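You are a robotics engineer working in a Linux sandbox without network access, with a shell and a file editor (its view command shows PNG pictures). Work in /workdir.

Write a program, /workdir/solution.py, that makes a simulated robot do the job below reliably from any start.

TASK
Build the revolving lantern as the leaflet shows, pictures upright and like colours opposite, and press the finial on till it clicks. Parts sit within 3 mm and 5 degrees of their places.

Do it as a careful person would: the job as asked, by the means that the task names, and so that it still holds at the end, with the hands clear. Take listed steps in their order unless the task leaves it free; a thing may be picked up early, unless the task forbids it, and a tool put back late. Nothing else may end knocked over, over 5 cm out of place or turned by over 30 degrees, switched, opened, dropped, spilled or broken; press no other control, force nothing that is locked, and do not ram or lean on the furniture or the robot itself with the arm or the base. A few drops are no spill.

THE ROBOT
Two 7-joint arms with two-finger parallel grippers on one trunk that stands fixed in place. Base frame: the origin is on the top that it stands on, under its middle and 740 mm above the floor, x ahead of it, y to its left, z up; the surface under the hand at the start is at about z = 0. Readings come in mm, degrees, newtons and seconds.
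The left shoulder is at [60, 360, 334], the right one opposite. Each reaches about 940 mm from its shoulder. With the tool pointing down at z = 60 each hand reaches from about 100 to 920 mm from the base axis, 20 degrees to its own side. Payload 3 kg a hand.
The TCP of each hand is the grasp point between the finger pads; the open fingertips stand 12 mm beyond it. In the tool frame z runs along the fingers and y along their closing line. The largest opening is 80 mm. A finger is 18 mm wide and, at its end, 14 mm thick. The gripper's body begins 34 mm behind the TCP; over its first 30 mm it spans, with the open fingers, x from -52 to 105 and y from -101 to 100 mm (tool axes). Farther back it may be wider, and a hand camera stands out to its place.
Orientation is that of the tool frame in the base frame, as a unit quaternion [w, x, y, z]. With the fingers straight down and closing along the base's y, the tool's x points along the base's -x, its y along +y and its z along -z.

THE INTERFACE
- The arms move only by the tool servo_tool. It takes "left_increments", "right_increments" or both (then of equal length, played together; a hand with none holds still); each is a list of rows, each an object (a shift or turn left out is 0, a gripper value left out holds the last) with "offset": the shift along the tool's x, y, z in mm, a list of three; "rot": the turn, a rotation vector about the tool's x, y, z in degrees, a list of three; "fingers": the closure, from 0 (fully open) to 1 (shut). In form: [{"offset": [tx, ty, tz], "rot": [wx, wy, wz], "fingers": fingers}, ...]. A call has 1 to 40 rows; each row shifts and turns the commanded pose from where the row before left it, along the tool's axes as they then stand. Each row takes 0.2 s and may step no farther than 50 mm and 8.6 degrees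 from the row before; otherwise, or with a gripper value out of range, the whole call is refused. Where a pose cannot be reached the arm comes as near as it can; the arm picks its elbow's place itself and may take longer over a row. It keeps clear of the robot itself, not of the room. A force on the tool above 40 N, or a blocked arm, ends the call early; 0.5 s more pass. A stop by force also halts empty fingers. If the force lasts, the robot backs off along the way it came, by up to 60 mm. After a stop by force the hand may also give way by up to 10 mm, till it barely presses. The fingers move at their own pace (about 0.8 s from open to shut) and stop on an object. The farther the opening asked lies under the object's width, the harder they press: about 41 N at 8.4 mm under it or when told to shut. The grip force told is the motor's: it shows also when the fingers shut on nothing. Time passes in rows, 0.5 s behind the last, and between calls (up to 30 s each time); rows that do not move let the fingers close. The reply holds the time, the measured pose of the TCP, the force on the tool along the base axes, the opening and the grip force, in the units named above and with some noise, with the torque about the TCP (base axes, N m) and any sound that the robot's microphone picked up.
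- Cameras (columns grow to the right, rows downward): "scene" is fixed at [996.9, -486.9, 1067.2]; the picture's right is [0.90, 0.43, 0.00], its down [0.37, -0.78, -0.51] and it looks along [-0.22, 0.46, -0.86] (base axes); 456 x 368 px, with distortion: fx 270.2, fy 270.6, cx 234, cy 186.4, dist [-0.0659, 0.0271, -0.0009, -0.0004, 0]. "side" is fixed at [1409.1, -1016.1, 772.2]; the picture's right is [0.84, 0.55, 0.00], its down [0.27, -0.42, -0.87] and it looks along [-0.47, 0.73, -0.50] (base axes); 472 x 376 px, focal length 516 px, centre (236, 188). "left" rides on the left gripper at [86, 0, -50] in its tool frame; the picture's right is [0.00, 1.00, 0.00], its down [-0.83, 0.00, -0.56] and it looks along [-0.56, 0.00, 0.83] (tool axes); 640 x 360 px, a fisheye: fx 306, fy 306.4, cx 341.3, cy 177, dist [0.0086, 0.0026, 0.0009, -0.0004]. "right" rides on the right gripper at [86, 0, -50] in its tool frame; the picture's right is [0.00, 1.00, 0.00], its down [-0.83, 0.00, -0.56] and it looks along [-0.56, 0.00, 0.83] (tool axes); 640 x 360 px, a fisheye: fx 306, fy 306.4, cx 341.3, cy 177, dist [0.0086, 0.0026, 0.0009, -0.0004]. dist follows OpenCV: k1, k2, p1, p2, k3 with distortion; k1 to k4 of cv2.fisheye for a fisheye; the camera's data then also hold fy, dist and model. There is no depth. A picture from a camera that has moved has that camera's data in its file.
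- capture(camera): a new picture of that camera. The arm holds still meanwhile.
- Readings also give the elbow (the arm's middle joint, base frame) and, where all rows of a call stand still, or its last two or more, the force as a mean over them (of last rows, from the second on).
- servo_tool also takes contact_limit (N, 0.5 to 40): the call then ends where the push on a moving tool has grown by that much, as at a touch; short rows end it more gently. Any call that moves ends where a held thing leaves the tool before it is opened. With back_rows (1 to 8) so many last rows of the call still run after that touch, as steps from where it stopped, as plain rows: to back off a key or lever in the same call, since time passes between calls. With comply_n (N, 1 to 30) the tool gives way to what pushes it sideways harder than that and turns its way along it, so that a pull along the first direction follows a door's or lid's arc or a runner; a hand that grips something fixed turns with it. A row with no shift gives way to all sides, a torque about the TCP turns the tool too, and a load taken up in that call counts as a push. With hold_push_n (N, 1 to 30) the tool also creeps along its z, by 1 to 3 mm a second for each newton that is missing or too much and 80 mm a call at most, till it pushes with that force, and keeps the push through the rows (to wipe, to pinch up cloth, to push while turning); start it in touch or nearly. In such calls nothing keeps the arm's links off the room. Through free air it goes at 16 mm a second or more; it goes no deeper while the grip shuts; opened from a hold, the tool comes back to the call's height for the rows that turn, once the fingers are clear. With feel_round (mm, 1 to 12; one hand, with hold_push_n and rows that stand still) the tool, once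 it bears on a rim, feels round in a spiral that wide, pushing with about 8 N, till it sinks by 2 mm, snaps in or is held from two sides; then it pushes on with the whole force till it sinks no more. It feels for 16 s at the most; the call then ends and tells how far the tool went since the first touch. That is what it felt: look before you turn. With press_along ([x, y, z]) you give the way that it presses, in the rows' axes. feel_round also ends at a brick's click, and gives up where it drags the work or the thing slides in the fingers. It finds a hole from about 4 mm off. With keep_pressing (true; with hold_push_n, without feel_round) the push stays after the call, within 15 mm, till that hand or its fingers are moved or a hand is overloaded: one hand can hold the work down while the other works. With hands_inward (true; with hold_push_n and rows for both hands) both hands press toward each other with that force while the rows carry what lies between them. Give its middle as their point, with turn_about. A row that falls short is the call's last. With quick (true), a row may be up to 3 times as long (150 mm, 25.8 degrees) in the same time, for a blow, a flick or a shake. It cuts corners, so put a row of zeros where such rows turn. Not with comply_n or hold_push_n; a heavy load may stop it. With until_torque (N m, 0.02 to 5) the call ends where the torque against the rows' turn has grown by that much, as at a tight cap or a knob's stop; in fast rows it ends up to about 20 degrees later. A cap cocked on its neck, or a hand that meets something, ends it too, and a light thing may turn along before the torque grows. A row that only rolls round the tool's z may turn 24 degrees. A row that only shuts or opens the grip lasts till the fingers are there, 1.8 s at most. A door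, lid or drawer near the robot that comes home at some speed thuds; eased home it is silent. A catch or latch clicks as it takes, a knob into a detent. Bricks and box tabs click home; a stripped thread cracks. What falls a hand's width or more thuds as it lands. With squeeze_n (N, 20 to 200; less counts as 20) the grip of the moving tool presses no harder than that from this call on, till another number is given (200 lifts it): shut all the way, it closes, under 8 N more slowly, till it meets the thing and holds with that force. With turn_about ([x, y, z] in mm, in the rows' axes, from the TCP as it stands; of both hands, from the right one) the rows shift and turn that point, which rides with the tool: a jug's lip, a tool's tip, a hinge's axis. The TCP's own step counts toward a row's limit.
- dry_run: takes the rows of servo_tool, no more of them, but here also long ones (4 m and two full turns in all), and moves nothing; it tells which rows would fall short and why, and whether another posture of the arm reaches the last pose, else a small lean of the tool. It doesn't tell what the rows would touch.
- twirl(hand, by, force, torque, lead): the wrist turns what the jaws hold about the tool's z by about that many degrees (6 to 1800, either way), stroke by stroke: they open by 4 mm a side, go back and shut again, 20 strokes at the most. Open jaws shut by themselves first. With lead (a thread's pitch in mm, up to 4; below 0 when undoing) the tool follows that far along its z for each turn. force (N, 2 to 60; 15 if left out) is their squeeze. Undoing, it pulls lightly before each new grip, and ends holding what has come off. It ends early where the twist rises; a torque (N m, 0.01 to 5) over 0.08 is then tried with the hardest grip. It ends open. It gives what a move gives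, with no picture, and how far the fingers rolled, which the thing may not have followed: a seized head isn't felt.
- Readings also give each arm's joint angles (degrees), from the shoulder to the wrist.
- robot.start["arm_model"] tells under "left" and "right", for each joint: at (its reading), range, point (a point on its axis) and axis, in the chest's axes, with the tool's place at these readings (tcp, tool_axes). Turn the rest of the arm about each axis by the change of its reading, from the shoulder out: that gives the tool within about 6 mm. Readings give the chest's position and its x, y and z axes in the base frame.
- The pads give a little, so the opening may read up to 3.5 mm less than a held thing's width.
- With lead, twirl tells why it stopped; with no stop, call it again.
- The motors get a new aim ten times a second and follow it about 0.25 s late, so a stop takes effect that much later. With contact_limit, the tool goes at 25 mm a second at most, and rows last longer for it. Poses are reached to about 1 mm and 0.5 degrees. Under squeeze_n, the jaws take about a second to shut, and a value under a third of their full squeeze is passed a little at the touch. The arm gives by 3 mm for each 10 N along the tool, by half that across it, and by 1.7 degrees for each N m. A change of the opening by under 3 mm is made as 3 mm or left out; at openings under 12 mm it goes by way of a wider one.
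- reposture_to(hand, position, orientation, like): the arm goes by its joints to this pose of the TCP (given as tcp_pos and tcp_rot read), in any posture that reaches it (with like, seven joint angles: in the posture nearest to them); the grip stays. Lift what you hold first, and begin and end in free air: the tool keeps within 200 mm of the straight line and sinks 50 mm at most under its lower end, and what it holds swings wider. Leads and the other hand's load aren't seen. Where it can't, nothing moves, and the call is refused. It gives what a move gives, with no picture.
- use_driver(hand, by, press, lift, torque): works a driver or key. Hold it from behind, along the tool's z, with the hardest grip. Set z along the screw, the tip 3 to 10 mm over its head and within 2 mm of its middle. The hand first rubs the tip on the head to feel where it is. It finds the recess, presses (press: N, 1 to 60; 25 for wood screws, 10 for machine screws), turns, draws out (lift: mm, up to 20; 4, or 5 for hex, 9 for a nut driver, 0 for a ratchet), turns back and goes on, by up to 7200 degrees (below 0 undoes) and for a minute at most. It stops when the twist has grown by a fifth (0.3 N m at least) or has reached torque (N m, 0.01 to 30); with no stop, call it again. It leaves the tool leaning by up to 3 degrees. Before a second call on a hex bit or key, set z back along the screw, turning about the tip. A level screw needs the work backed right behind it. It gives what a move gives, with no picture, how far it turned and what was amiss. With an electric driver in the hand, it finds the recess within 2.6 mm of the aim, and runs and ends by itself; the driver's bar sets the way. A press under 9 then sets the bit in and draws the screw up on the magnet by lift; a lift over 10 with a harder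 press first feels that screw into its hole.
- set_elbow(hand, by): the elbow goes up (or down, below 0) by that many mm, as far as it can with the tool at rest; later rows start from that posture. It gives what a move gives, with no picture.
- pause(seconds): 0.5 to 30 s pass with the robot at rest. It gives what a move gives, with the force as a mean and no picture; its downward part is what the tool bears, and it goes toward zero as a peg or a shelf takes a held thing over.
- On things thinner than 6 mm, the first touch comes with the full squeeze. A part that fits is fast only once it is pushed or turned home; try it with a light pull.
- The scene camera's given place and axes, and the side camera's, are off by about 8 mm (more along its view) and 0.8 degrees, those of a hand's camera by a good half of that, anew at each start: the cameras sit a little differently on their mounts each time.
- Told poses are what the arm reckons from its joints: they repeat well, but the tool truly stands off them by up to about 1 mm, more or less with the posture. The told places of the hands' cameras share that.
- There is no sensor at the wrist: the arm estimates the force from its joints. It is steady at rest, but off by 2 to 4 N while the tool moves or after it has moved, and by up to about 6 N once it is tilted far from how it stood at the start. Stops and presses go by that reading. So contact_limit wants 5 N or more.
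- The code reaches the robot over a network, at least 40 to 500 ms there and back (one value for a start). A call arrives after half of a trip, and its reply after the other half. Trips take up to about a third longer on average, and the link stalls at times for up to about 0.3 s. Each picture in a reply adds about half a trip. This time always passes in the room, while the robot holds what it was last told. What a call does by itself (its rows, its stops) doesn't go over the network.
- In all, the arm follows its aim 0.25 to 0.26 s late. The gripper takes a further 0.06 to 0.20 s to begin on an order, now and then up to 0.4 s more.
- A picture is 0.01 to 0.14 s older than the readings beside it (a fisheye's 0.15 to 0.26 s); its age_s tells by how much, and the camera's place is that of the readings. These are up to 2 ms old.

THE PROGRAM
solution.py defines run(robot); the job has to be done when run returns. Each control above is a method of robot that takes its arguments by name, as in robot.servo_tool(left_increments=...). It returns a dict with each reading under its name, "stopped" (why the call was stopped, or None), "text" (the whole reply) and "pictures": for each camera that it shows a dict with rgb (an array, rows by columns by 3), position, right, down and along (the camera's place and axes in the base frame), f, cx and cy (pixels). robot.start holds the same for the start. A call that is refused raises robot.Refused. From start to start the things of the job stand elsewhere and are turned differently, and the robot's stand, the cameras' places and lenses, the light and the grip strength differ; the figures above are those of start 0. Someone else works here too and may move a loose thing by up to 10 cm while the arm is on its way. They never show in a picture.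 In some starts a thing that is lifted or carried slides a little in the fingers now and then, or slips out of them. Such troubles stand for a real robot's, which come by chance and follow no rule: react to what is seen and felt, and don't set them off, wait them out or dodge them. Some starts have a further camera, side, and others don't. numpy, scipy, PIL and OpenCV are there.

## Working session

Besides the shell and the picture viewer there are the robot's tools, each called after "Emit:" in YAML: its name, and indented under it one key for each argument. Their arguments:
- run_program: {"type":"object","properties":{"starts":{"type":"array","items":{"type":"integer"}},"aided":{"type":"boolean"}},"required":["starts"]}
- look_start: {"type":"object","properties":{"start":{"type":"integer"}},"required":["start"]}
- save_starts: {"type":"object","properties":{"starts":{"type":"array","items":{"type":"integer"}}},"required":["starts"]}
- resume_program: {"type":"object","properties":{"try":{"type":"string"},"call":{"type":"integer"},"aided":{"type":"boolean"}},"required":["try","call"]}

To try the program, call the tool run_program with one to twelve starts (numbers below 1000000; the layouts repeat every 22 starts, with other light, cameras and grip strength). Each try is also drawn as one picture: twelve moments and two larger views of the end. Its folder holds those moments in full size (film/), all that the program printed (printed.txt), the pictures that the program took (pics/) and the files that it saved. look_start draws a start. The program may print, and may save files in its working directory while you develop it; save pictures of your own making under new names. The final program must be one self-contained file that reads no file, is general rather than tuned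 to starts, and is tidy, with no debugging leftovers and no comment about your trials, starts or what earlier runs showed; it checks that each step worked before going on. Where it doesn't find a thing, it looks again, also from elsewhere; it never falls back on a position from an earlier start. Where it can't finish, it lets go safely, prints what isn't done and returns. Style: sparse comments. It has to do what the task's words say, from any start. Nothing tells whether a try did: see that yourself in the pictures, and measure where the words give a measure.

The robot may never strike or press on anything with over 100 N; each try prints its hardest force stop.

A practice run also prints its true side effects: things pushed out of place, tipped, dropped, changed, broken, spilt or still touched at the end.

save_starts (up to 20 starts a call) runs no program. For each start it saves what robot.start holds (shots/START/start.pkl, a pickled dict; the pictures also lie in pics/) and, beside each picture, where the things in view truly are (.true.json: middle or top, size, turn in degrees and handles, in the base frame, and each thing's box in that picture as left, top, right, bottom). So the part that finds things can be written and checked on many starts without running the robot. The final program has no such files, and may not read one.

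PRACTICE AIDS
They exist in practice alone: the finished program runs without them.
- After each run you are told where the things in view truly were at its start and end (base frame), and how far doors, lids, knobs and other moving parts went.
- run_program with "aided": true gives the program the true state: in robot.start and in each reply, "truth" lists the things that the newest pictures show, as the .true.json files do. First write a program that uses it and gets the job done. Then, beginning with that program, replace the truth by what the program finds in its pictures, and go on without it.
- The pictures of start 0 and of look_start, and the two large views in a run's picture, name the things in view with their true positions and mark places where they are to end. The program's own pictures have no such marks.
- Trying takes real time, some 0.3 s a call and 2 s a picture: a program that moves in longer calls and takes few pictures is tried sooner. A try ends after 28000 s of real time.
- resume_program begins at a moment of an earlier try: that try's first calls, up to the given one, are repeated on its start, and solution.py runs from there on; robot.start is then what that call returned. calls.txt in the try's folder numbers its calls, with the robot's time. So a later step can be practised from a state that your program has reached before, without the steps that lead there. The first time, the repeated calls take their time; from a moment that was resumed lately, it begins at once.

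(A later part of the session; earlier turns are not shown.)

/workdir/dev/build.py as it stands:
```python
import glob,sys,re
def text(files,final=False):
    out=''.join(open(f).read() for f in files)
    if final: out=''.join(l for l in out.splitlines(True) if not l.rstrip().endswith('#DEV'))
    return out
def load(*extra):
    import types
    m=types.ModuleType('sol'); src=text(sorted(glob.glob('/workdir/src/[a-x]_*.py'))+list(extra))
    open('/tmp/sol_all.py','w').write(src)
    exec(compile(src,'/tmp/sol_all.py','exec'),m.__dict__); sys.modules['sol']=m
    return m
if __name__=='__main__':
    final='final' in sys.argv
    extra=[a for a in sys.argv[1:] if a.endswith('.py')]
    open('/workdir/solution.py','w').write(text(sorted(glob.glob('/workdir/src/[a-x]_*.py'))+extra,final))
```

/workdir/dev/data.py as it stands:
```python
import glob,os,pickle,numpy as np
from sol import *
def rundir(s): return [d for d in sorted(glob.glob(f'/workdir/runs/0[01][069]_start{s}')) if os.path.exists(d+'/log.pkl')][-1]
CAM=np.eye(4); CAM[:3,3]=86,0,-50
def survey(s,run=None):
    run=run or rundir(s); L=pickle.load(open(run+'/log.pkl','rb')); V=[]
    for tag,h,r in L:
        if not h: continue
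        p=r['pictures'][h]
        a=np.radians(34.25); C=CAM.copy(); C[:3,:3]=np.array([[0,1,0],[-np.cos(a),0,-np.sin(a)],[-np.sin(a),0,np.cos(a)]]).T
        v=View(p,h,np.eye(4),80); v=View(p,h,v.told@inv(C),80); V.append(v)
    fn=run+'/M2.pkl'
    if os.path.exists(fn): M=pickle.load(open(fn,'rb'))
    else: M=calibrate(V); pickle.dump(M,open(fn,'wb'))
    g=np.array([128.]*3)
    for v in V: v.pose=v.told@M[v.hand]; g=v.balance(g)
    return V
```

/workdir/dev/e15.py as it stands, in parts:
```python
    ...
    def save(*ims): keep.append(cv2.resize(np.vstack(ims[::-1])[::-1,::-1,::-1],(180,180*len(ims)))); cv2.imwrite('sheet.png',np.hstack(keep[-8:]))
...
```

```bash
cd /workdir; sed -n '876,1045p;1155,1332p' solution.py; cat runs/091_start205/calls.txt | cut -c1-120 | tail -30
```

```text
# ---------------------------------------------------------------- the scene

LYING_FINIAL = pose(pitch=109) @ pose(*-middle_of('finial'))
FINIAL_REST = pose(z=10.4) @ LYING_FINIAL
ON_TABLE, ANYHOW = [6, 6, 0, 0, 0, 6], [4, 4, 4, 6, 6, 6]
# How far a part that rests somewhere may be off its assumed pose (shifts, then turns).
PLAY = {'frame': [6, 6, 3, 5, 5, 6], 'light': [6, 6, 0, 0, 0, 0], 'drum': [6, 6, 0, 0, 0, 0],
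        'finial': [6, 6, 0, 0, 6, 20], 'post': [.3, .3, 0, 1, 1, 1], 'spindle': [.3, .3, 0, 1, 1, 0],
        'panel': [1.5, .8, 0, 2, 0, .7], 'leaflet': [10, 20, 0, 0, 0, 2]}
# Where a measurement from close by starts: what holds parts may have turned, and panels lean in their slots.
STARTS = {'panel': [pose(y=y, roll=lean) for y, lean in grid((0, -4, 4), (0, -2.5, 2.5, -5, 5))],
          'finial': [pose(x, y, 0, *turn) @ LYING_FINIAL for x, y in [(0, 0), *circle(5, 4)]
                     for turn in [(0, -109), *grid(range(0, 360, 45), (0, -17))]],
          **dict.fromkeys(('panel stand', 'post stand', 'base'),
                          [pose(y=y, yaw=turn) for y, turn in ((0, 0), (0, -6), (0, 6), (-4, 0), (4, 0))])}
LEANS = np.array([pose(z=11, yaw=side, pitch=lean) @ pose(z=-11, yaw=-side)
                  for side, lean in grid(range(0, 360, 45), (18, 34))])
LOOSE = ('base', 'frame', 'roof', 'post stand', 'panel stand', 'drum', 'light', 'finial')
SEATS = {'post stand': {'spindle': pose(-80, 0, 6), **{f'post#{i}': pose(x, 0, 7) for i, x in enumerate(POST_SLOTS)}},
         'panel stand': {f'panel#{i}': pose(0, y, 8) for i, y in enumerate(PANEL_SLOTS)}}
TABLE = box(1500, 1500, -50, 0)
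FOUND, FALLEN = .25, .15
# Spots (x, z) in the right half of each picture that are dark only when it is upright.
PICTURES = {'pink': [(15, 20), (20, 20), (25, 20), (17, 41), (21, 44), (25, 46)],
            'yellow': [(3, 74), (2.5, 78), (7, 69), (21, 69), (2, 50)]}


class Scene:
    """The poses of all known things by name, what each stands in or is built on, and which are at a slant."""

    def __init__(self):
        self.poses, self.carriers, self.fallen, self.yellow = {}, {}, set(), set()

    def copy(self):
        scene = Scene()
        scene.poses, scene.carriers = dict(self.poses), dict(self.carriers)
        return scene

    def riders(self, name):
        return [rider for rider, carrier in self.carriers.items() if carrier == name]

    def solids(self, but=()):
        return [s for name, T in self.poses.items() if name not in but for s in solids_of(name, T)]

    def move(self, name, T):
        if name not in self.poses:
            for rider, seat in SEATS.get(name, {}).items():
                self.poses[rider], self.carriers[rider] = seat, name
        change = T @ inv(self.poses.get(name, np.eye(4)))
        self.poses.update({rider: change @ self.poses[rider] for rider in self.riders(name)})
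        self.poses[name] = T

    def straighten(self):
        """Parts lean loosely in their stands; for planning they count as upright."""
        for stand, seats in SEATS.items():
            self.poses.update({name: self.poses[stand] @ seats[name] for name in self.riders(stand)})

    def measure(self, name, views, start=None, reaches=(8, 4, 2)):
        kind, T = kind_of(name), self.poses[name] if start is None else start
        pivot, play = footing(kind, T) if kind == 'finial' else T, PLAY.get(kind, ON_TABLE)
        if name in self.fallen:
            # One picture hardly tells height from distance.
            pivot, play = footing(kind, T), ANYHOW if len(views) > 1 else [4, 4, .7, 1.5, 1.5, 6]
        views = [v for v in views if np.linalg.norm(v.project(T[:3, 3]) - v.centre) < 400]
        if not views:
            return T, 0.
        return fit(views, (STRAY if name in self.fallen else LOOKS)[kind], T, play, self.solids([name]), pivot, reaches)

    def pinpoint(self, name, views, start):
        offsets = STARTS.get(kind_of(name), [np.eye(4)])
        start = footing(name, start) if name == 'finial' else start
        return max((self.measure(name, views, start @ offset) for offset in offsets), key=lambda f: f[1])

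    def find_leaflets(self, views):
        found = [self.measure('leaflet', views, T @ pose(yaw=facing), (12, 6, 3))
                 for _, T in Maps(views, [], (440, 720)).find('leaflet', 8) for facing in (0, 180)]
        kept = []
        for T, share in sorted(found, key=lambda f: -f[1]):
            if share > .55 and all(abs(T[1, 3] - other[1, 3]) > 420 for other in kept):
                kept.append(T)
        self.poses.update({f'leaflet#{i}': T for i, T in enumerate(kept)})
        return len(kept)

    def find(self, kind, views, maps, least=FOUND):
        """Puts a loose part where it fits best, apart from the other things; tells whether it was found."""
        best, others = (0., None), self.solids([kind] + self.riders(kind))
        for score, T in maps.find(kind, 6 if kind == 'finial' else 2):
            if score < .4 or clearances(others, np.r_[T[:2, 3], 9, 9][None])[0] < -3:
                continue
            starts = {'frame': [T @ pose(z=12), T], 'finial': [T @ FINIAL_REST, T @ pose(8, yaw=180) @ FINIAL_REST]}
            for start in starts.get(kind, [T]):
                trial = self.copy()
                trial.move(kind, start)
                found, share = trial.measure(kind, views)
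                best = max(best, (share * score, found), key=lambda b: b[0])
        if best[0] > least:
            self.note(kind, best[1])
        return best[0] > least

    def find_fallen(self, name, views, maps):
        """Puts a part where it fits best at any slant and height; tells whether it was found."""
        kind, others, best = kind_of(name), self.solids([name]), (FALLEN, None)
        floors = (20, 136) if kind in ('drum', 'roof', 'frame') else ()
        perched = [found for floor in floors for found in maps.find(kind, 1, floor)]
        for score, T in maps.find_fallen(kind, TINTS[kind]) + perched:
            T, share = fit(views, STRAY[kind], T, ANYHOW, others, footing(kind, T))
            if score * share > best[0] and clearances(others + [TABLE], cover(solids_of(kind, T))).min() > -6:
                best = score * share, T
        if best[1] is None:
            return False
        T = best[1]
        if kind in ('post', 'frame') and T[2, 2] < 0:
            T = upended(kind, T)
        # It is turned about its axis, as far as it looks the same, till its y is level and its x points down.
        turn = np.degrees(np.arctan2(-T[2, 1], -T[2, 0]))
        if kind in ('light', 'spindle', 'finial') or kind == 'post' and T[2, 2] < .9:
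            T = T @ pose(yaw=turn)
        self.note(name, T, slanted=kind != 'finial')
        return True

    def find_leaning(self, name, views, seats):
        """The same for a post that leans in the hole of one of the seats."""
        found = [fit(views, STRAY['post'], T, [2, 2, 2, 6, 6, 6], self.solids([name]), T @ pose(z=11))
                 for seat in seats for T in seat @ LEANS]
        T, share = max(found, key=lambda f: f[1], default=(None, 0))
        if share > .5:
            self.note(name, T, slanted=True)
        return share > .5

    def find_panel(self, name, views, maps):
        """The same for a panel; its picture tells which edge is the top."""
        tint, others, middle = 'yellow' if name in self.yellow else 'pink', self.solids([name]), middle_of('panel')
        known = [apply(T, middle) for other, T in self.poses.items()
                 if kind_of(other) == 'panel' and other != name and (other in self.yellow) == (name in self.yellow)]
        guesses = [*maps.find_panels(tint), *(T for _, T in maps.find_fallen('panel', tint, 6))]
        found = [fit(views, LOOKS['panel'], T, ANYHOW, others, footing('panel', T)) for T in guesses]
        found = [(share, T) for T, share in found if share > .5 and apply(T, middle)[2] > -4
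                 and all(np.linalg.norm(apply(T, middle) - other) > 18 for other in known)]
        if not found:
            return False
        T = max(found, key=lambda f: f[0])[1]

        def darkness(T):
            total = 0
            for v in views:
                towards = unit(v.eye - apply(T, middle)) @ T[:3, 1]
                face = moved(T, 2 * np.sign(towards) * T[:3, 1])
                marks = apply(face, [(s * x, 0, z) for x, z in PICTURES[tint] for s in (-1, 1)])
                ground = np.median(v.colours(apply(face, grid(range(-36, 37, 12), [0], range(10, 100, 11))))[:, 1])
                total += towards**2 * ramp(v.colours(marks)[:, 1] / ground, .8, .4)[v.sees(marks, others)].sum()
            return total

        self.note(name, max(T, upended('panel', T), key=darkness), slanted=True)
        return True

    def note(self, name, T, carrier=None, slanted=False):
        self.move(name, T)
        self.carriers.pop(name, None)
        self.fallen.discard(name)
        if carrier:
            self.carriers[name] = carrier
        if slanted:
            self.fallen.add(name)

    def yellowness(self, panel, views):
        points, solids = apply(self.poses[panel], grid(range(-36, 37, 6), (-2, 2), range(30, 101, 5))), self.solids()
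        rgb = np.vstack([v.colours(points)[v.sees(points, solids, 1)] for v in views])
        return np.median(np.log((rgb[:, 1] + .02) / (rgb[:, 2] + .02)))


# ---------------------------------------------------------------- moving and looking

Load = namedtuple('Load', 'name in_hand start carrier origin')
# Tool poses (point, heading, tilt, spin) from which the right hand looks the table over; the left mirrors them.
SURVEY = (((700, -200, 390), 0, 0, -100), ((600, -330, 400), 0, -15, 180), ((720, -480, 380), 0, 0, 90),
          ((720, -160, 380), 10, 5, 100), ((790, -110, 340), 15, 25, 15), ((790, -430, 340), 0, 25, 0))
PARKING = ((520, -470, 440), 0, 0, 90)


class Body:
    """The robot with what it knows of its surroundings."""

    def __init__(self, robot):
        self.robot, self.state = robot, robot.start
        self.arms = {hand: Arm(hand, self.state['chest position']) for hand in HANDS}
        self.scene, self.clutter = Scene(), []
        self.loads, self.aims, self.clicked = dict.fromkeys(HANDS), {}, False
        self.mounts = {hand: np.eye(4) for hand in HANDS}
        self.greys = {hand: np.full(3, 128.) for hand in HANDS}

    def call(self, control, **arguments):
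        try:
            self.state = getattr(self.robot, control)(**arguments)
        except self.robot.Refused as refusal:
            raise Refusal(f'a move was refused: {refusal}')
        self.clicked |= any(sound in str(self.state.get('heard')) for sound in ('snap', 'click'))
        return self.state['stopped']

    def tool(self, hand):
        T = moved(np.eye(4), self.state[hand + '_tcp_pos'])
        T[:3, :3] = Rotation.from_quat(np.roll(self.state[hand + '_tcp_rot'], -1)).as_matrix()
        return T

    def joints(self, hand):
        return self.arms[hand].from_readings(self.state[hand + '_joint angles'])

    def gap(self, hand):
        return self.state[hand + '_finger_gap']

    def force(self, hand):
        return np.array(self.state[hand + '_ft_force'], float)

    def held(self, hand):
        return self.tool(hand) @ self.loads[hand].in_hand

    def obstacles(self, but=(), scene=None):
        return (scene or self.scene).solids(but) + self.clutter + [TABLE, box(200, 900, 0, 130, 245)]

    def bulk(self, hand, q, margin=0., tool_balls=((0, -55, -50, 75), (0, 55, -50, 75), (50, 0, -60, 75))):
        """Solids that cover an arm and its hand."""
        balls = self.arms[hand].balls(q, tool_balls).reshape(-1, 4)
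        return [ball(r + margin, 0)._replace(pose=pose(x, y, z)) for x, y, z, r in balls]

    def gets_to(self, hand, T):
        """Whether the tool can glide to T without the arm touching anything there."""
        q = self.arms[hand].follow(self.joints(hand)[None], T[None], 4)
        return not np.isnan(q).any() and clearances(self.obstacles(), self.arms[hand].balls(q)).min() > -3

    def glide(self, hand, T, speed=150., gap=None, **options):
        """Moves the tool straight to T; with a contact limit, only till it touches."""
        change = inv(self.tool(hand)) @ T
        shift, turn = change[:3, 3], rotvec(change[:3, :3])
        n = int(max(np.linalg.norm(shift) / (.2 * speed), np.linalg.norm(turn) / 6)) + 1
        rows = [{'offset': (shift @ twist(np.r_[0, 0, 0, turn * i / n])[:3, :3] / n).tolist(),
                 'rot': (turn / n).tolist()} for i in range(n)]
        if gap is not None:
            rows[0]['fingers'] = 1 - gap / 80
        for i in range(0, len(rows), 40):
            stopped = self.call('servo_tool', **{hand + '_increments': rows[i:i + 40]}, **options)
            if stopped and 'contact_limit' not in options:
                raise Failed(f'the {hand} arm was stopped: {stopped}')
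            if stopped:
                return stopped

    def nudge(self, hand, shift, speed=150., **options):
        return self.glide(hand, moved(self.tool(hand), shift), speed, **options)

    def fingers(self, hand, gap):
        self.call('servo_tool', **{hand + '_increments': [{'fingers': 1 - gap / 80}]})

    def travel(self, hand, goal):
        """Takes the arm to the joint pose by a clear way."""
        arm, load, other = self.arms[hand], self.loads[hand], OTHER[hand]
        balls = arm.hand_balls(self.gap(hand))
        if load:
            # It may slide down in the fingers.
            shapes = [solids_of(load.name, moved(load.in_hand, -sag * self.tool(hand)[2, :3])) for sag in (0, 14)]
            balls = np.vstack([balls, *map(cover, shapes)])
        solids, self.aims[hand] = self.obstacles() + self.bulk(other, self.joints(other)), goal
        if self.loads[other]:
            solids += solids_of(self.loads[other].name, self.held(other))
        for margin in (25, 12, 4):
            legs = route(arm, self.joints(hand), goal, balls, solids, margin)
            if legs:
                break
        else:
            raise NoWay(f'the {hand} arm finds no clear way')
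        # Given a long leg at once, the robot would choose a way of its own.
        for a, b in zip(legs, legs[1:]):
            for q in np.linspace(a, b, int(np.abs(b - a).max()) + 2)[1:]:
                self.swing(hand, q)

    def swing(self, hand, q, halvings=3):
        """Goes straight to a joint pose; a way that is refused as a whole is taken in halves."""
        T = self.arms[hand].frames(q)[0, 7]
        orientation = np.roll(Rotation.from_matrix(T[:3, :3]).as_quat(), 1).tolist()
        try:
            stopped = self.call('reposture_to', hand=hand, position=T[:3, 3].tolist(), orientation=orientation,
                                like=self.arms[hand].to_readings(q))
        except Refusal:
            if not halvings:
                raise
            self.swing(hand, (self.joints(hand) + q) / 2, halvings - 1)
            return self.swing(hand, q, halvings - 1)
        if stopped:
            raise Failed(f'the {hand} arm was stopped on its way: {stopped}')

    def posture(self, hand, point, heading, tilt, spin):
        s = self.arms[hand].side
        T = tool_pose(np.multiply(point, [1, s, 1]), heading * s, tilt, spin * s)
        return self.arms[hand].solve(T[None], np.zeros(1))[0]

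    def park(self, hand):
        q = self.posture(hand, *PARKING)
        if np.abs(q - self.joints(hand)).max() > .1:
            try:
                self.travel(hand, q)
            except NoWay:
                self.travel(OTHER[hand], self.posture(OTHER[hand], *PARKING))
                self.travel(hand, q)

    def approach(self, hand, goal):
        """Travels once the other arm is out of the way."""
        self.park(OTHER[hand])
        self.travel(hand, goal)

    def look(self, hand, past_load=True, settle=True):
        if settle:
            self.call('pause', seconds=.5)
        view = View(self.robot.capture(camera=hand)['pictures'][hand], hand, self.tool(hand), self.gap(hand))
        view.pose = view.told @ self.mounts[hand]
        self.greys[hand] = view.balance(self.greys[hand])
        if past_load and self.loads[hand]:
            view.fingers += solids_of(self.loads[hand].name, self.held(hand))
        return view

    def survey(self):
        views = []
        for hand in HANDS:
            for viewpoint in SURVEY:
                self.approach(hand, self.posture(hand, *viewpoint))
                views.append(self.look(hand))
        return views

    def get_bearings(self):
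        """Rises clear of the table, looks it over, sets the cameras' mounts right and finds all parts."""
        for hand in HANDS:
            self.nudge(hand, UP * max(0, 420 - self.tool(hand)[2, 3]), 220, gap=80)
        self.scene.poses['unknown'] = pose()
        self.park('right')
        views = self.survey()
        del self.scene.poses['unknown']
        # The pads are looked for only once the mounts are roughly known.
        for slack, pad_weight in ((16, 0), (8, 100)):
            self.mounts = calibrate(views, slack, pad_weight)
            for v in views:
                v.pose = v.told @ self.mounts[v.hand]
        self.scene.find_leaflets(views)
        for kind in LOOSE:
            if kind in ('base', 'finial'):
                maps = Maps(views, self.scene.solids(), y_range=(-680, 640))
            if not self.scene.find(kind, views, maps):
                raise Failed(f'the {kind} is nowhere to be seen')
        self.clutter = Maps(views, self.scene.solids(), (500, 920), (-560, 560)).clutter()
        return views


# ---------------------------------------------------------------- how each part is handled
31 48.2 s pause
32 48.4 s capture
33 50.5 s reposture_to
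34 53.1 s reposture_to
35 55.2 s reposture_to
36 57.3 s reposture_to
37 59.4 s reposture_to
38 61.4 s reposture_to
39 62.6 s pause
40 62.8 s capture
41 64.9 s reposture_to
42 66.9 s reposture_to
43 68.0 s pause
44 68.2 s capture
45 70.5 s reposture_to
46 72.6 s reposture_to
47 73.8 s pause
48 73.9 s capture
49 75.8 s reposture_to
50 76.9 s pause
51 77.1 s capture
52 79.2 s reposture_to
53 81.1 s reposture_to
54 82.3 s pause
55 82.5 s capture
56 84.2 s reposture_to
57 85.4 s pause
58 85.6 s capture
59 106.9 s reposture_to
60 108.8 s reposture_to
```

```bash
cd /workdir; python - <<'E'
from PIL import Image
import glob
fs=sorted(f for f in glob.glob('runs/091_start205/pics/*.png') if not '/000_' in f)
W=Image.new('RGB',(640*3,360*4))
for i,f in enumerate(fs): W.paste(Image.open(f),(640*(i%3),360*(i//3)))
W.save('/tmp/m205.png'); print(fs)
E
ls dev
```

```text
['runs/091_start205/pics/018_right.png', 'runs/091_start205/pics/023_right.png', 'runs/091_start205/pics/028_right.png', 'runs/091_start205/pics/031_right.png', 'runs/091_start205/pics/036_right.png', 'runs/091_start205/pics/040_right.png', 'runs/091_start205/pics/050_left.png', 'runs/091_start205/pics/055_left.png', 'runs/091_start205/pics/060_left.png', 'runs/091_start205/pics/064_left.png', 'runs/091_start205/pics/069_left.png', 'runs/091_start205/pics/072_left.png']
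build.py
cp.py
cpb.py
data.py
det.py
det2.py
det3.py
det4.py
dims.py
draw.py
drops_a.pkl
drops_all.pkl
drops_b.pkl
e1.py
e10.py
e11.py
e12.py
e13.py
e14.py
e15.py
e16.py
e2.py
e3.py
e4.py
e5.py
e6.py
e7.py
e8.py
e9.py
est.py
ev.sh
ev2.sh
ev3.sh
exp.py
feas.py
feas2.py
feas3.py
feas4.py
feas5.py
fv.py
hooks.py
kin.py
lg.sh
lib0.py
load.py
m1.py
m2.py
m3.py
m4.py
m5.py
m6.py
m7.py
meas.py
mem.py
mk.sh
mock.py
montage.py
p1.py
p2.py
p3.py
panels_all.pkl
par.sh
pl.sh
plan1.py
res.py
show.py
src_060
src_062
src_070
src_074
src_080
src_082
src_085
src_087pre
src_089
src_090
st.py
sub.py
t1.py
t10.py
t11.py
t12.py
t13.py
t14.py
t15.py
t16.py
t17.py
t178.py
t178b.py
t18.py
t185.py
t2.py
t3.py
t4.py
t40.py
t41.py
t42.py
t43.py
t44.py
t45.py
t46.py
t5.py
t50.py
t51.py
t52.py
t53.py
t54.py
t55.py
t56.py
t57.py
t6.py
t60.py
t61.py
t62.py
t63.py
t64.py
t65.py
t66.py
t67.py
t68.py
t69.py
t7.py
t70.py
t71.py
t72.py
t73.py
t74.py
t75.py
t76.py
t8.py
t80.py
t81.py
t82.py
t83.py
t9.py
t90.py
t91.py
t92.py
t93.py
t94.py
t95.py
t96.py
t97.py
t98.py
t99.py
tab.py
tab2.py
top.py
vis.py
world0.py
x1.py
x10.py
x11.py
x12.py
x13.py
x14.py
x15.py
x16.py
x17.py
x18.py
x19.py
x2.py
x20.py
x21.py
x22.py
x23.py
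x3.py
x4.py
x5.py
x6.py
x7.py
x8.py
x9.py
x9a.py
x9b.py
```

View /tmp/m205.png

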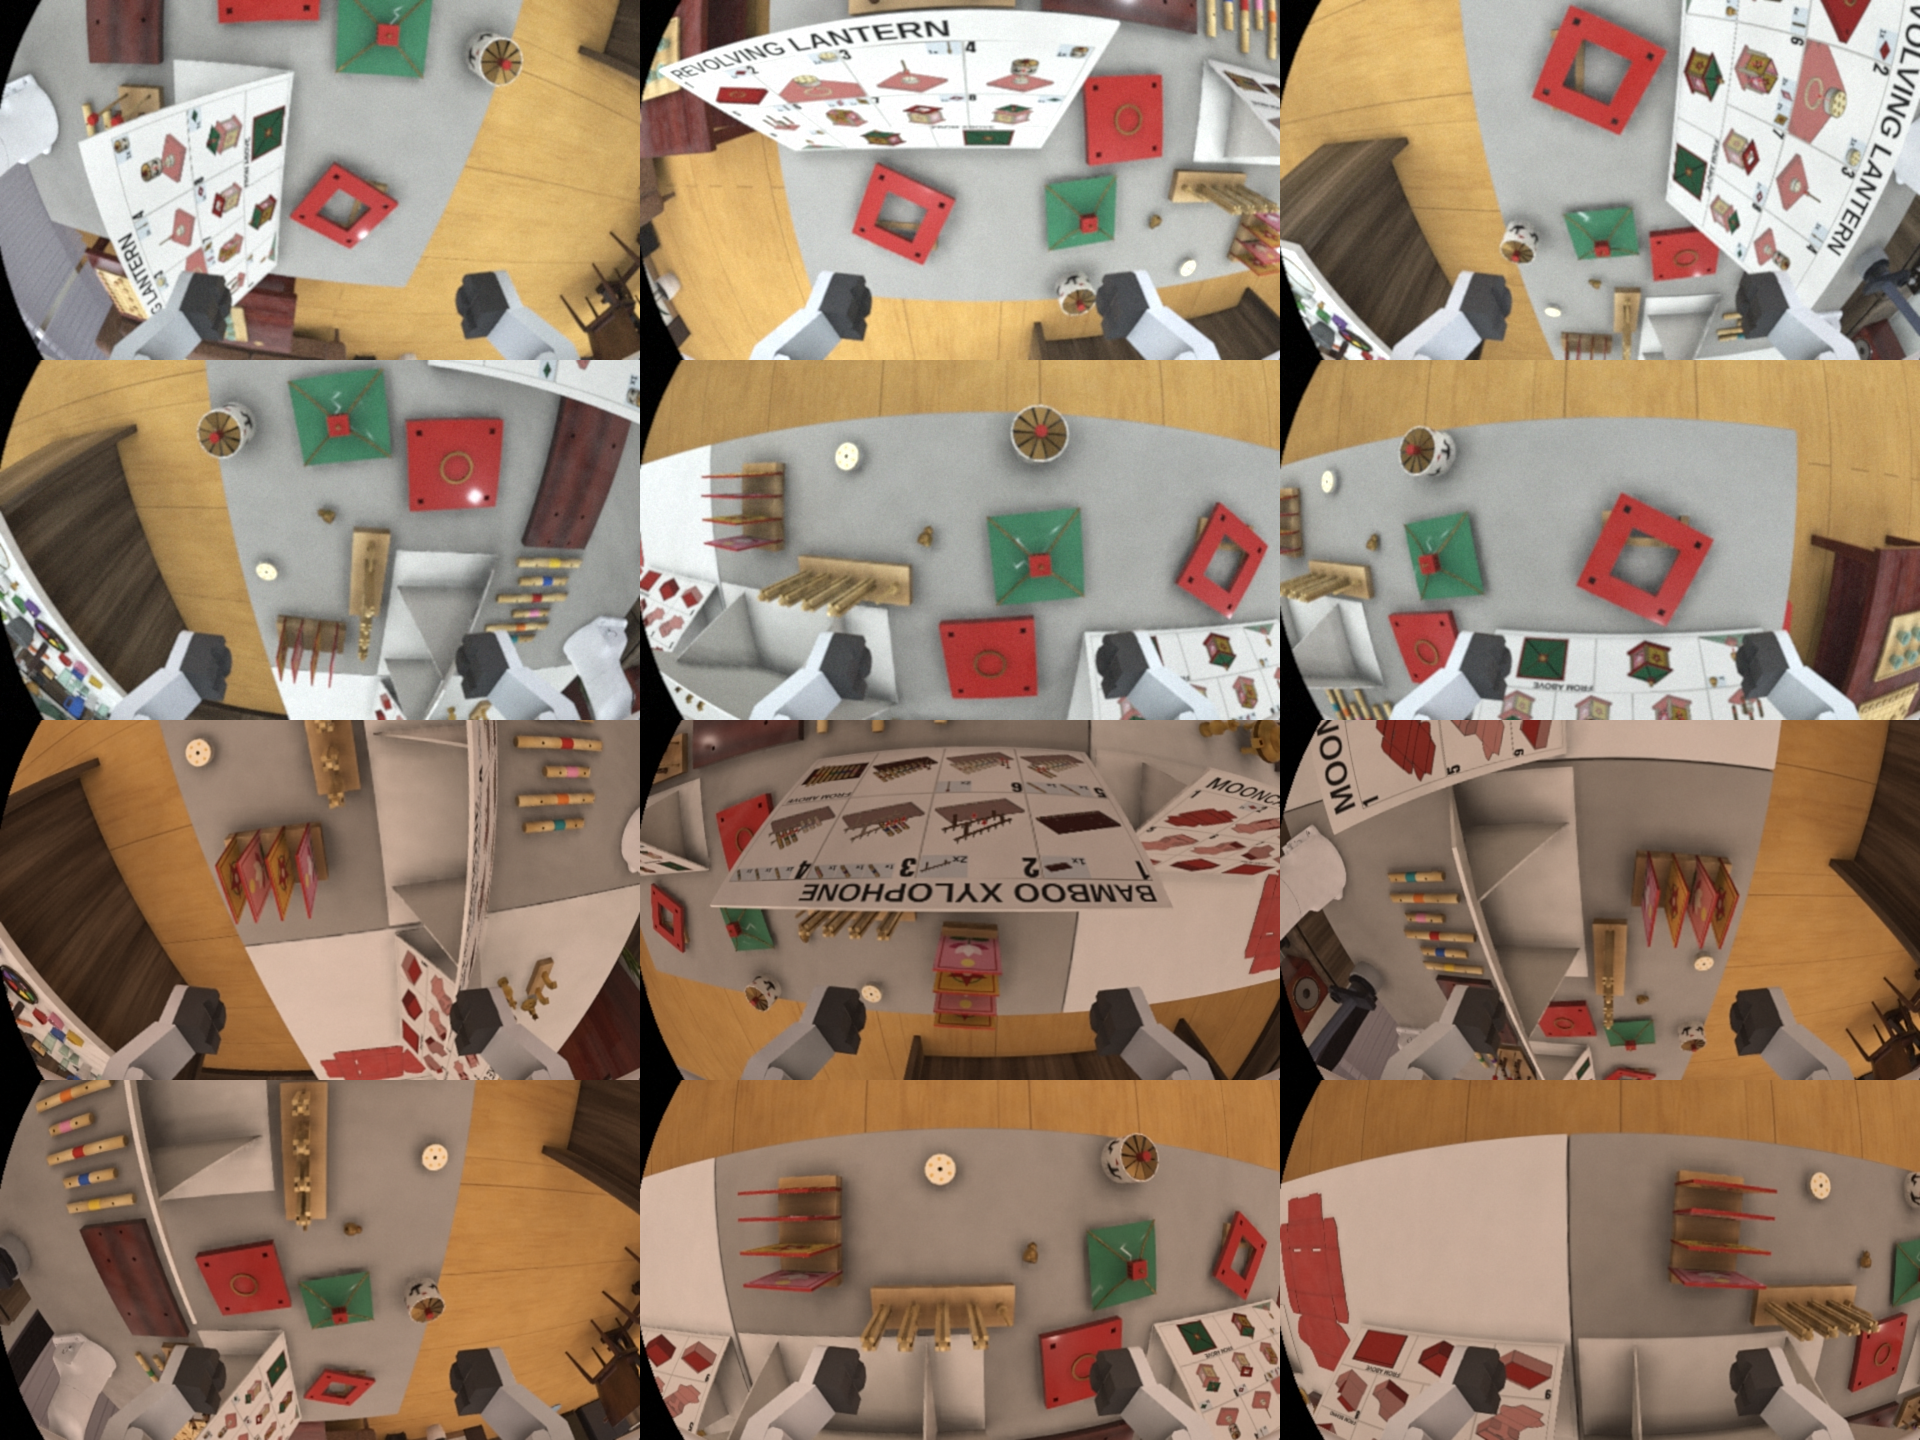

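```bash
cd /workdir; sed -n '2081,2360p' solution.py; ls src; cat dev/mk.sh; sed -n 1,60p dev/mock.py
```

```text
# ---------------------------------------------------------------- building

class Builder(Rescuer):
    def pull(self, grasp, shift):
        hand, whole = grasp.hand, self.scene.carriers[grasp.name]
        self.grasp(grasp)
        before = self.tool(hand)
        self.nudge(hand, shift, 20, contact_limit=10)
        self.scene.move(whole, moved(self.scene.poses[whole], (self.tool(hand) - before)[:3, 3] * [1, 1, 0]))
        self.fingers(hand, HANDLING[kind_of(grasp.name)].opening)
        self.nudge(hand, HOVER * UP, 60)
        self.locate(hand, grasp.name)

    def drag(self, kind, plans):
        """Slides a stand or the base a little, by a part in it, so that more parts of the kind can be built in."""
        options = [option for whole in (kind + ' stand', 'base') for option in self.shifts(whole, kind)]
        for value, whole, shift in sorted(options, key=lambda option: -option[0]):
            if value < 2 * merit(plans):
                break
            by = 'post' if whole == 'base' else kind
            names = [name for name in self.scene.riders(whole) if kind_of(name) == by]
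            score, grasp = self.handle(names, shift) if names else (0, None)
            if score > GOOD:
                if whole == 'base' and self.bring_out_finial(shift):
                    return True
                self.pull(grasp, shift)
                if whole == 'base':
                    # A second grip sets the post square again.
                    self.pull(self.handle([grasp.name], 0 * UP)[1] or grasp, 0 * UP)
                return True
        return False

    def rake(self, name, worth):
        """Pushes a low part that the hands cannot get at, with a post, to a place of more worth."""
        posts = [post for post in self.parts('post') if len(self.waiting('panel')) == 4 and not self.toppled(post)]
        strokes, options = self.strokes(name, worth), [(0, None, None)]
        if not strokes:
            return False
        for hand in HANDS:
            sweeps = self.sweeps(hand, strokes).scores.max(0)
            for post in posts:
                pick = self.reach(hand, 'post', [self.scene.poses[post]], HOVER, self.obstacles([post]))
                scores = sweeps * pick.scores[0] * outlook('post')
                k = scores.argmax()
                options.append((scores[k], k, Grasp(hand, post, pick.grips[0, k], pick.starts[0, k])))
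        score, k, grasp = max(options, key=lambda option: option[0])
        if score < .01:
            return False
        hand = grasp.hand
        self.pick(grasp)
        for _ in range(4):
            sweeps = self.sweeps(hand, strokes)
            i = sweeps.scores[:, k].argmax()
            if not sweeps.scores[i, k]:
                break
            start = strokes[1][i] @ sweeps.grips[i, k]
            self.approach(hand, sweeps.starts[i, k])
            self.glide(hand, start, 25, contact_limit=6)
            self.nudge(hand, strokes[2][i], 15, contact_limit=8)
            self.nudge(hand, -3 * unit(strokes[2][i]), 15)
            self.nudge(hand, HOVER * UP, 60)
            self.scene.move(name, moved(self.scene.poses[name], strokes[2][i] - 5 * unit(strokes[2][i])))
            self.seek(name, hand)
            strokes = worth([self.scene.poses[name]])[0] <= GOOD and self.strokes(name, worth)
            if not strokes:
                break
        self.put_back(hand)
        return True

    def regrip(self, hand):
        """Takes the spindle deeper, down to the palm, while the other hand holds it by its collar."""
        other, load, arm = OTHER[hand], self.loads[hand], self.arms[hand]
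        tilt = np.degrees(np.arcsin(load.in_hand[0, 2]))
        self.fingers(other, 36)
        self.travel(hand, self.posture(hand, MEETING, -90, tilt, 0))
        self.travel(other, self.posture(other, MEETING - 140 * UP, 90, 95, 180))
        self.measure_load(hand, [self.look(hand, past_load=False)])
        T = self.held(hand) @ pose(yaw=-yaw_of(self.held(hand)) - 90 * arm.side)
        self.glide(other, T @ tool_pose((0, 0, 17), 0, 95, 180), 25, contact_limit=8)
        self.fingers(other, 0)
        if 11 < self.gap(other) < 17:
            self.fingers(hand, 20)
            self.glide(hand, T @ tool_pose((0, 0, 56), 0), 25, contact_limit=8)
            self.nudge(hand, -18 * T[:3, 2], 5, contact_limit=5)
            self.fingers(hand, 0)
            self.loads[hand] = load._replace(in_hand=inv(self.tool(hand)) @ T)
        self.fingers(other, 36)
        self.nudge(other, -80 * UP, 60)
        self.park(other)
        seat, grip = level(self.scene.poses['light']) @ HANDLING['spindle'].seats[0], inv(self.loads[hand].in_hand)
        reach = self.reach(hand, 'spindle', [seat], 42, self.obstacles(), turns(ROUND) @ grip)
        if not reach.scores.any():
            raise Failed('the light is out of reach')
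        return reach.starts[0, reach.scores.argmax()]

    def carry_finial(self, finished, least=0.):
        """Puts the finial down where and how it can be taken for the last step, if a place is worth enough."""
        T, standing = self.scene.poses['finial'], self.toppled('finial')
        taken = self.scene.solids(['finial']) + self.clutter + solids_of('frame', self.homes['frame'])
        spots = grid(range(550, 851, 30), range(-450, 451, 30), [10], [0])
        spots = spots[clearances(taken, spots) > 48]
        poses = np.vstack([pose(x, y) @ turns(ROUND) @ (pose() if standing else FINIAL_REST) for x, y in spots[:, :2]])
        if standing:
            values = np.repeat(self.finial_in_reach(poses[::ROUND], finished), ROUND)
        else:
            values = self.prospects('finial', poses, finished).reshape(len(spots), ROUND)
            values = np.prod([np.roll(values, k, 1) for k in (-1, 0, 1)], 0).ravel()**(1 / 3)
        # Failing that, it goes where the other hand can take it over.
        shared = [self.reach(hand, 'finial', poses, HOVER, self.obstacles(['finial'], finished),
                             np.array([lying_grip(0, 0), lying_grip(180, 0)])).scores.max(1) for hand in HANDS]
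        values = np.maximum(values, .3 * np.min(shared, 0) + .002)
        values, options = values * (values > least), [(0, None, None, None)]
        for hand, (pick, scores) in zip(HANDS, self.holds_on_finial([T], self.scene)):
            ks = np.argsort(-scores[0])[:min(16, (scores > 0).sum())]
            if len(ks):
                put = self.reach(hand, 'finial', poses, HOVER, self.obstacles(['finial']), pick.grips[0, ks])
                total = values[:, None] * put.scores * scores[0, ks]**2
                i, j = np.unravel_index(total.argmax(), total.shape)
                grasp = Grasp(hand, 'finial', pick.grips[0, ks[j]], pick.starts[0, ks[j]])
                options.append((total[i, j], grasp, poses[i], put.starts[i, j]))
        score, grasp, spot, start = max(options, key=lambda option: option[0])
        if score <= least / 4:
            return False
        self.pick(grasp)
        self.travel(grasp.hand, start)
        self.set_down(grasp.hand, spot)
        self.locate(grasp.hand, 'finial')
        return True

    def bring_out_finial(self, shift=0.):
        """Fetches the finial early if it would be hard to get at once the lantern stands."""
        def now_and_later():
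            return [self.finial_in_reach([self.scene.poses['finial']], scene)[0]
                    for scene in (self.scene, self.finished(shift))]

        if max(now_and_later()) < EASY:
            self.rake('finial', lambda poses: self.finial_in_reach(poses, self.scene) / 2.5)
        now, later = now_and_later()
        return later < min(.6, .75 * now) and self.carry_finial(self.finished(shift))

    def lay_out_finial(self):
        """Turns it the right way for the last step while a post is still free to push it with, should it roll off."""
        self.bring_out_finial()
        if len(self.waiting('panel')) == 4 and not self.toppled('finial'):
            if self.prospects('finial', [self.scene.poses['finial']], self.finished())[0] < EASY:
                self.carry_finial(self.finished(), EASY + GOOD)

    def dislodge(self, name):
        """Pushes a toppled part to where it can be taken."""
        def worth(poses):
            return np.array([5 * score for score, _, _ in self.rescues(name, poses, self.obstacles([name]))])

        return self.rake(name, worth)

    def make_room(self, kind, plans):
        if kind in ('post', 'panel'):
            return self.drag(kind, plans)
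        if kind == 'finial':
            return self.carry_finial(self.scene)
        return kind in LOOSE and self.rake(kind, lambda poses: self.prospects(kind, poses, self.scene))

    def add(self, kind):
        """Builds in one part of that kind, after making room if need be."""
        for tries_left in (4, 3, 2, 1, 0):
            self.scene.straighten()
            # Of two that lean on each other, the flatter one lies on top.
            toppled = sorted(filter(self.toppled, self.waiting(kind)), key=lambda name: self.scene.poses[name][2, 2])
            if any(map(self.salvage, toppled)):
                return
            if len(toppled) == len(self.waiting(kind)):
                if not (tries_left and self.dislodge(toppled[0])):
                    raise Lost(f'the {kind} lies where it cannot be taken')
                continue
            plans = self.assign(kind, self.scene, self.seatings(kind, self.scene))
            easy = min(plan.score for plan in plans) > (GOOD if kind == 'light' else EASY)
            if easy or not tries_left or not self.make_room(kind, plans):
                break
        plan = self.most_urgent(kind, plans)
        hand, h = plan.grasp.hand, HANDLING[kind]
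        if not plan.score:
            raise Failed(f'the {kind} is out of reach')
        self.pick(plan.grasp)
        self.travel(hand, self.regrip(hand) if kind == 'spindle' else plan.start)
        self.insert(hand, h.support, h.seats[plan.seat])

    def square(self, seat):
        """The panels twist a post in its hole as they go in; a pinch on its peg turns it back."""
        options, opening, post = [], HANDLING['post'].opening, level(self.scene.poses['base']) @ seat
        for hand in HANDS:
            reach = self.reach(hand, 'post', [post], HOVER, self.obstacles(), PEG_GRIPS)
            scores = reach.scores[0] * np.exp(-(PEG_TILTS / 25)**2)
            options += zip(scores, itertools.repeat(hand), reach.grips[0], reach.starts[0])
        score, hand, grip, start = max(options, key=lambda option: option[0])
        if score < GOOD / 3:
            return
        self.fingers(hand, opening)
        self.approach(hand, start)
        self.watch([hand], 'base')
        goal = level(self.scene.poses['base']) @ seat @ grip
        self.glide(hand, moved(goal, 15 * UP), 60)
        self.glide(hand, goal, 15, contact_limit=8)
        self.fingers(hand, 0)
        pinched = 4 < self.gap(hand) < 11
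        self.fingers(hand, opening)
        self.nudge(hand, HOVER * UP, 60)
        if not pinched:
            raise Failed('the peg of a post was missed')

    def recover(self, trouble):
        """Frees the hands, and looks for what went missing."""
        low = min(HANDS, key=lambda hand: self.tool(hand)[2, 3])
        if not self.loads[low]:
            self.fingers(low, min(self.gap(low) + 12, 80))
        self.nudge(low, np.clip(260 - self.tool(low)[2, 3], 0, 50) * UP, 40)
        if isinstance(trouble, Missing):
            self.seek(trouble.name, low)
            self.homes[trouble.name] = self.scene.poses[trouble.name]
        for hand in HANDS:
            if self.loads[hand]:
                self.put_back(hand)

    def persist(self, action, *arguments):
        trouble, self.unlucky = None, []
        for _ in range(8):
            try:
                if trouble:
                    self.recover(trouble)
                if action == self.add and not self.waiting(*arguments):
                    return
                return action(*arguments)
            except Lost:
                raise
            except Failed as failure:
                trouble = failure
                self.unlucky += self.aims.items()
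        raise trouble

    def begin(self):
        views = self.get_bearings()
        self.homes = dict(self.scene.poses)
        self.scene.yellow = set(sorted(self.parts('panel'), key=lambda panel: self.scene.yellowness(panel, views))[2:])

    def build(self):
        for kind in HANDLING:
            if kind != 'finial' and self.waiting(kind):
                self.persist(self.lay_out_finial)
            while self.waiting(kind):
                self.persist(self.add, kind)
            for seat in HANDLING['post'].seats if kind == 'panel' else ():
                try:
                    self.persist(self.square, seat)
                except Failed as failure:
                    print(f'A post may be twisted, since {failure}.')

    def withdraw(self):
        """Sets down what the hands still hold, and takes them out of the way."""
        for hand in HANDS:
            for action in (self.put_back, self.lower, self.park):
                try:
                    if self.loads[hand] or action == self.park:
                        action(hand)
                except Failed as failure:
                    print(failure)

    def lower(self, hand):
        self.nudge(hand, -self.tool(hand)[2, 3] * UP, 25, contact_limit=6)
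        self.release(hand, self.held(hand))


def run(robot):
    builder = Builder(robot)
    try:
        builder.begin()
        builder.build()
        print('The lantern is built.')
    except Failed as failure:
        left = [kind for kind in HANDLING if builder.waiting(kind) or not builder.parts(kind)]
        print(f'Not finished, since {failure}. Not built in: {", ".join(left)}.')
    finally:
        builder.withdraw()
a_geom.py
b_arm.py
c_parts.py
d_view.py
e_find.py
f_fit.py
f_mounts.py
g_scene.py
h_plan.py
i_body.py
j_build.py
k_planner.py
l_rescue.py
m_builder.py
n_run.py
#!/bin/bash
export OMP_NUM_THREADS=1 OPENBLAS_NUM_THREADS=1; cd /workdir/dev; a=(); b=(); i=0
for s in "$@"; do if (( i++ % 2 )); then b+=($s); else a+=($s); fi; done
python mock.py ${a[@]} > /tmp/a.txt 2>&1 & sleep 2; python mock.py ${b[@]} > /tmp/b.txt 2>&1; wait; cat /tmp/a.txt /tmp/b.txt | sort -n -s
# kinematic dry run of the whole plan, no pictures
import build,sys
build.load('/workdir/dev/hooks.py')
from data import *
import sol,time
from feas2 import scene
LOG=[]
sol.log=lambda *a: LOG.append(' '.join(map(str,a)))
sol.checkpoint=lambda *a: None
def clutter(s):
    fn=rundir(s)+'/clutter.pkl'
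    if not os.path.exists(fn): pickle.dump([tuple(c) for c in Maps(survey(s),scene(s).solids(),(500,920),(-560,560)).clutter()],open(fn,'wb'))
    return [Solid(*c) for c in pickle.load(open(fn,'rb'))]
class Rob:
    class Refused(Exception): pass
class Mock(Builder):
    def __init__(self,s):
        r=Rob(); r.start=pickle.load(open(f'/workdir/shots/{s%22}/start.pkl','rb')); super().__init__(r); self.scene=scene(s%22)
        if s>=22:
            g=np.random.default_rng(s)
            for _ in range(200):
                n=LOOSE[g.integers(8)]; d=np.r_[g.uniform(-70,70,2),0]; T=moved(self.scene.poses[n],d)
                b=cover(solids_of(n,T))
                if 480<b[:,0].min() and b[:,0].max()<925 and clearances(self.scene.solids([n]+self.scene.riders(n)),b).min()>12: self.scene.move(n,T); LOG.append(f'MOVED {n} {d}'); break
        self.q={h:self.posture(h,*PARKING) for h in HANDS}; self.g=dict.fromkeys(HANDS,80.); self.homes=dict(self.scene.poses)
        P=sorted(self.parts('panel'),key=lambda n:self.scene.poses[n][0,3]); self.scene.yellow={P[1],P[3]}; self.n=0; self.clutter=clutter(s%22); self.room=(99,)
    def tool(self,h): return self.arms[h].frames(self.q[h])[0,7]
    def joints(self,h): return self.q[h]
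    def gap(self,h): return self.g[h]
    def call(self,control,**k):
        self.n+=1
        if control=='reposture_to': self.q[k['hand']]=self.arms[k['hand']].from_readings(k['like'])
    def glide(self,h,T,*a,**k):
        self.n+=1; q=self.arms[h].follow(self.q[h][None],T[None],6)[0]
        if np.isnan(q[0]): LOG.append(f'SHORTFALL {h} {T[:3,3]}'); raise Failed('falls short')
        self.q[h]=q; c=clearances(self.scene.solids(),self.arms[h].balls(q)).min(); self.room=min(self.room,(round(float(c)),LOG[-1][:18]))
    def fingers(self,h,g,**k): self.g[h]=g or (8 if LOG and self.waiting('frame') and not self.waiting('panel') and self.target.startswith('panel') else 14 if self.loads[OTHER[h]] else HANDLING[kind_of(self.target)].width)
    def grasp(self,g): self.target=g.name; super().grasp(g)
    def locate(self,*a): return True
    def look(self,*a,**k): pass
    def measure_load(self,*a): pass
    def force(self,h): return 0
    def seek(self,*a): pass
    def check(self,*a): pass
    def watch(self,*a,**k): pass
    def press(self,*a): self.clicked=True
    def sight(self,h,*a,**k): return self.loads[h[0]].in_hand
if __name__=='__main__':
  for s in map(int,sys.argv[1:]):
    LOG.clear(); b=Mock(s); t=time.time(); end='ok'
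    try: b.build(); b.withdraw()
    except Failed as e: end=f'FAILED {e}'
    open(f'/tmp/mock{s}.txt','w').write('\n'.join(LOG))
    out=[]
    for l in LOG:
        w=l.split()
        if w[0]=='JOB': out.append(f'{w[1][:2]}{w[2][0]}{w[6]}:{w[4].lstrip("0")}')
        elif w[0] in('DRAG','STROKE','TROUBLE','SHORTFALL','MOVED'): out.append('<'+' '.join(w if w[0]!='STROKE' else [w[0],w[2][:4]]+w[-4:])[:60]+'>')
        elif w[0]=='SQUARE': out.append(f'Q{w[1][0]}{w[3]}:{w[2]}')
        elif w[0]=='RAKE': out.append(f'<RAKE {w[1]} {float(w[2]):.2f}>')
```

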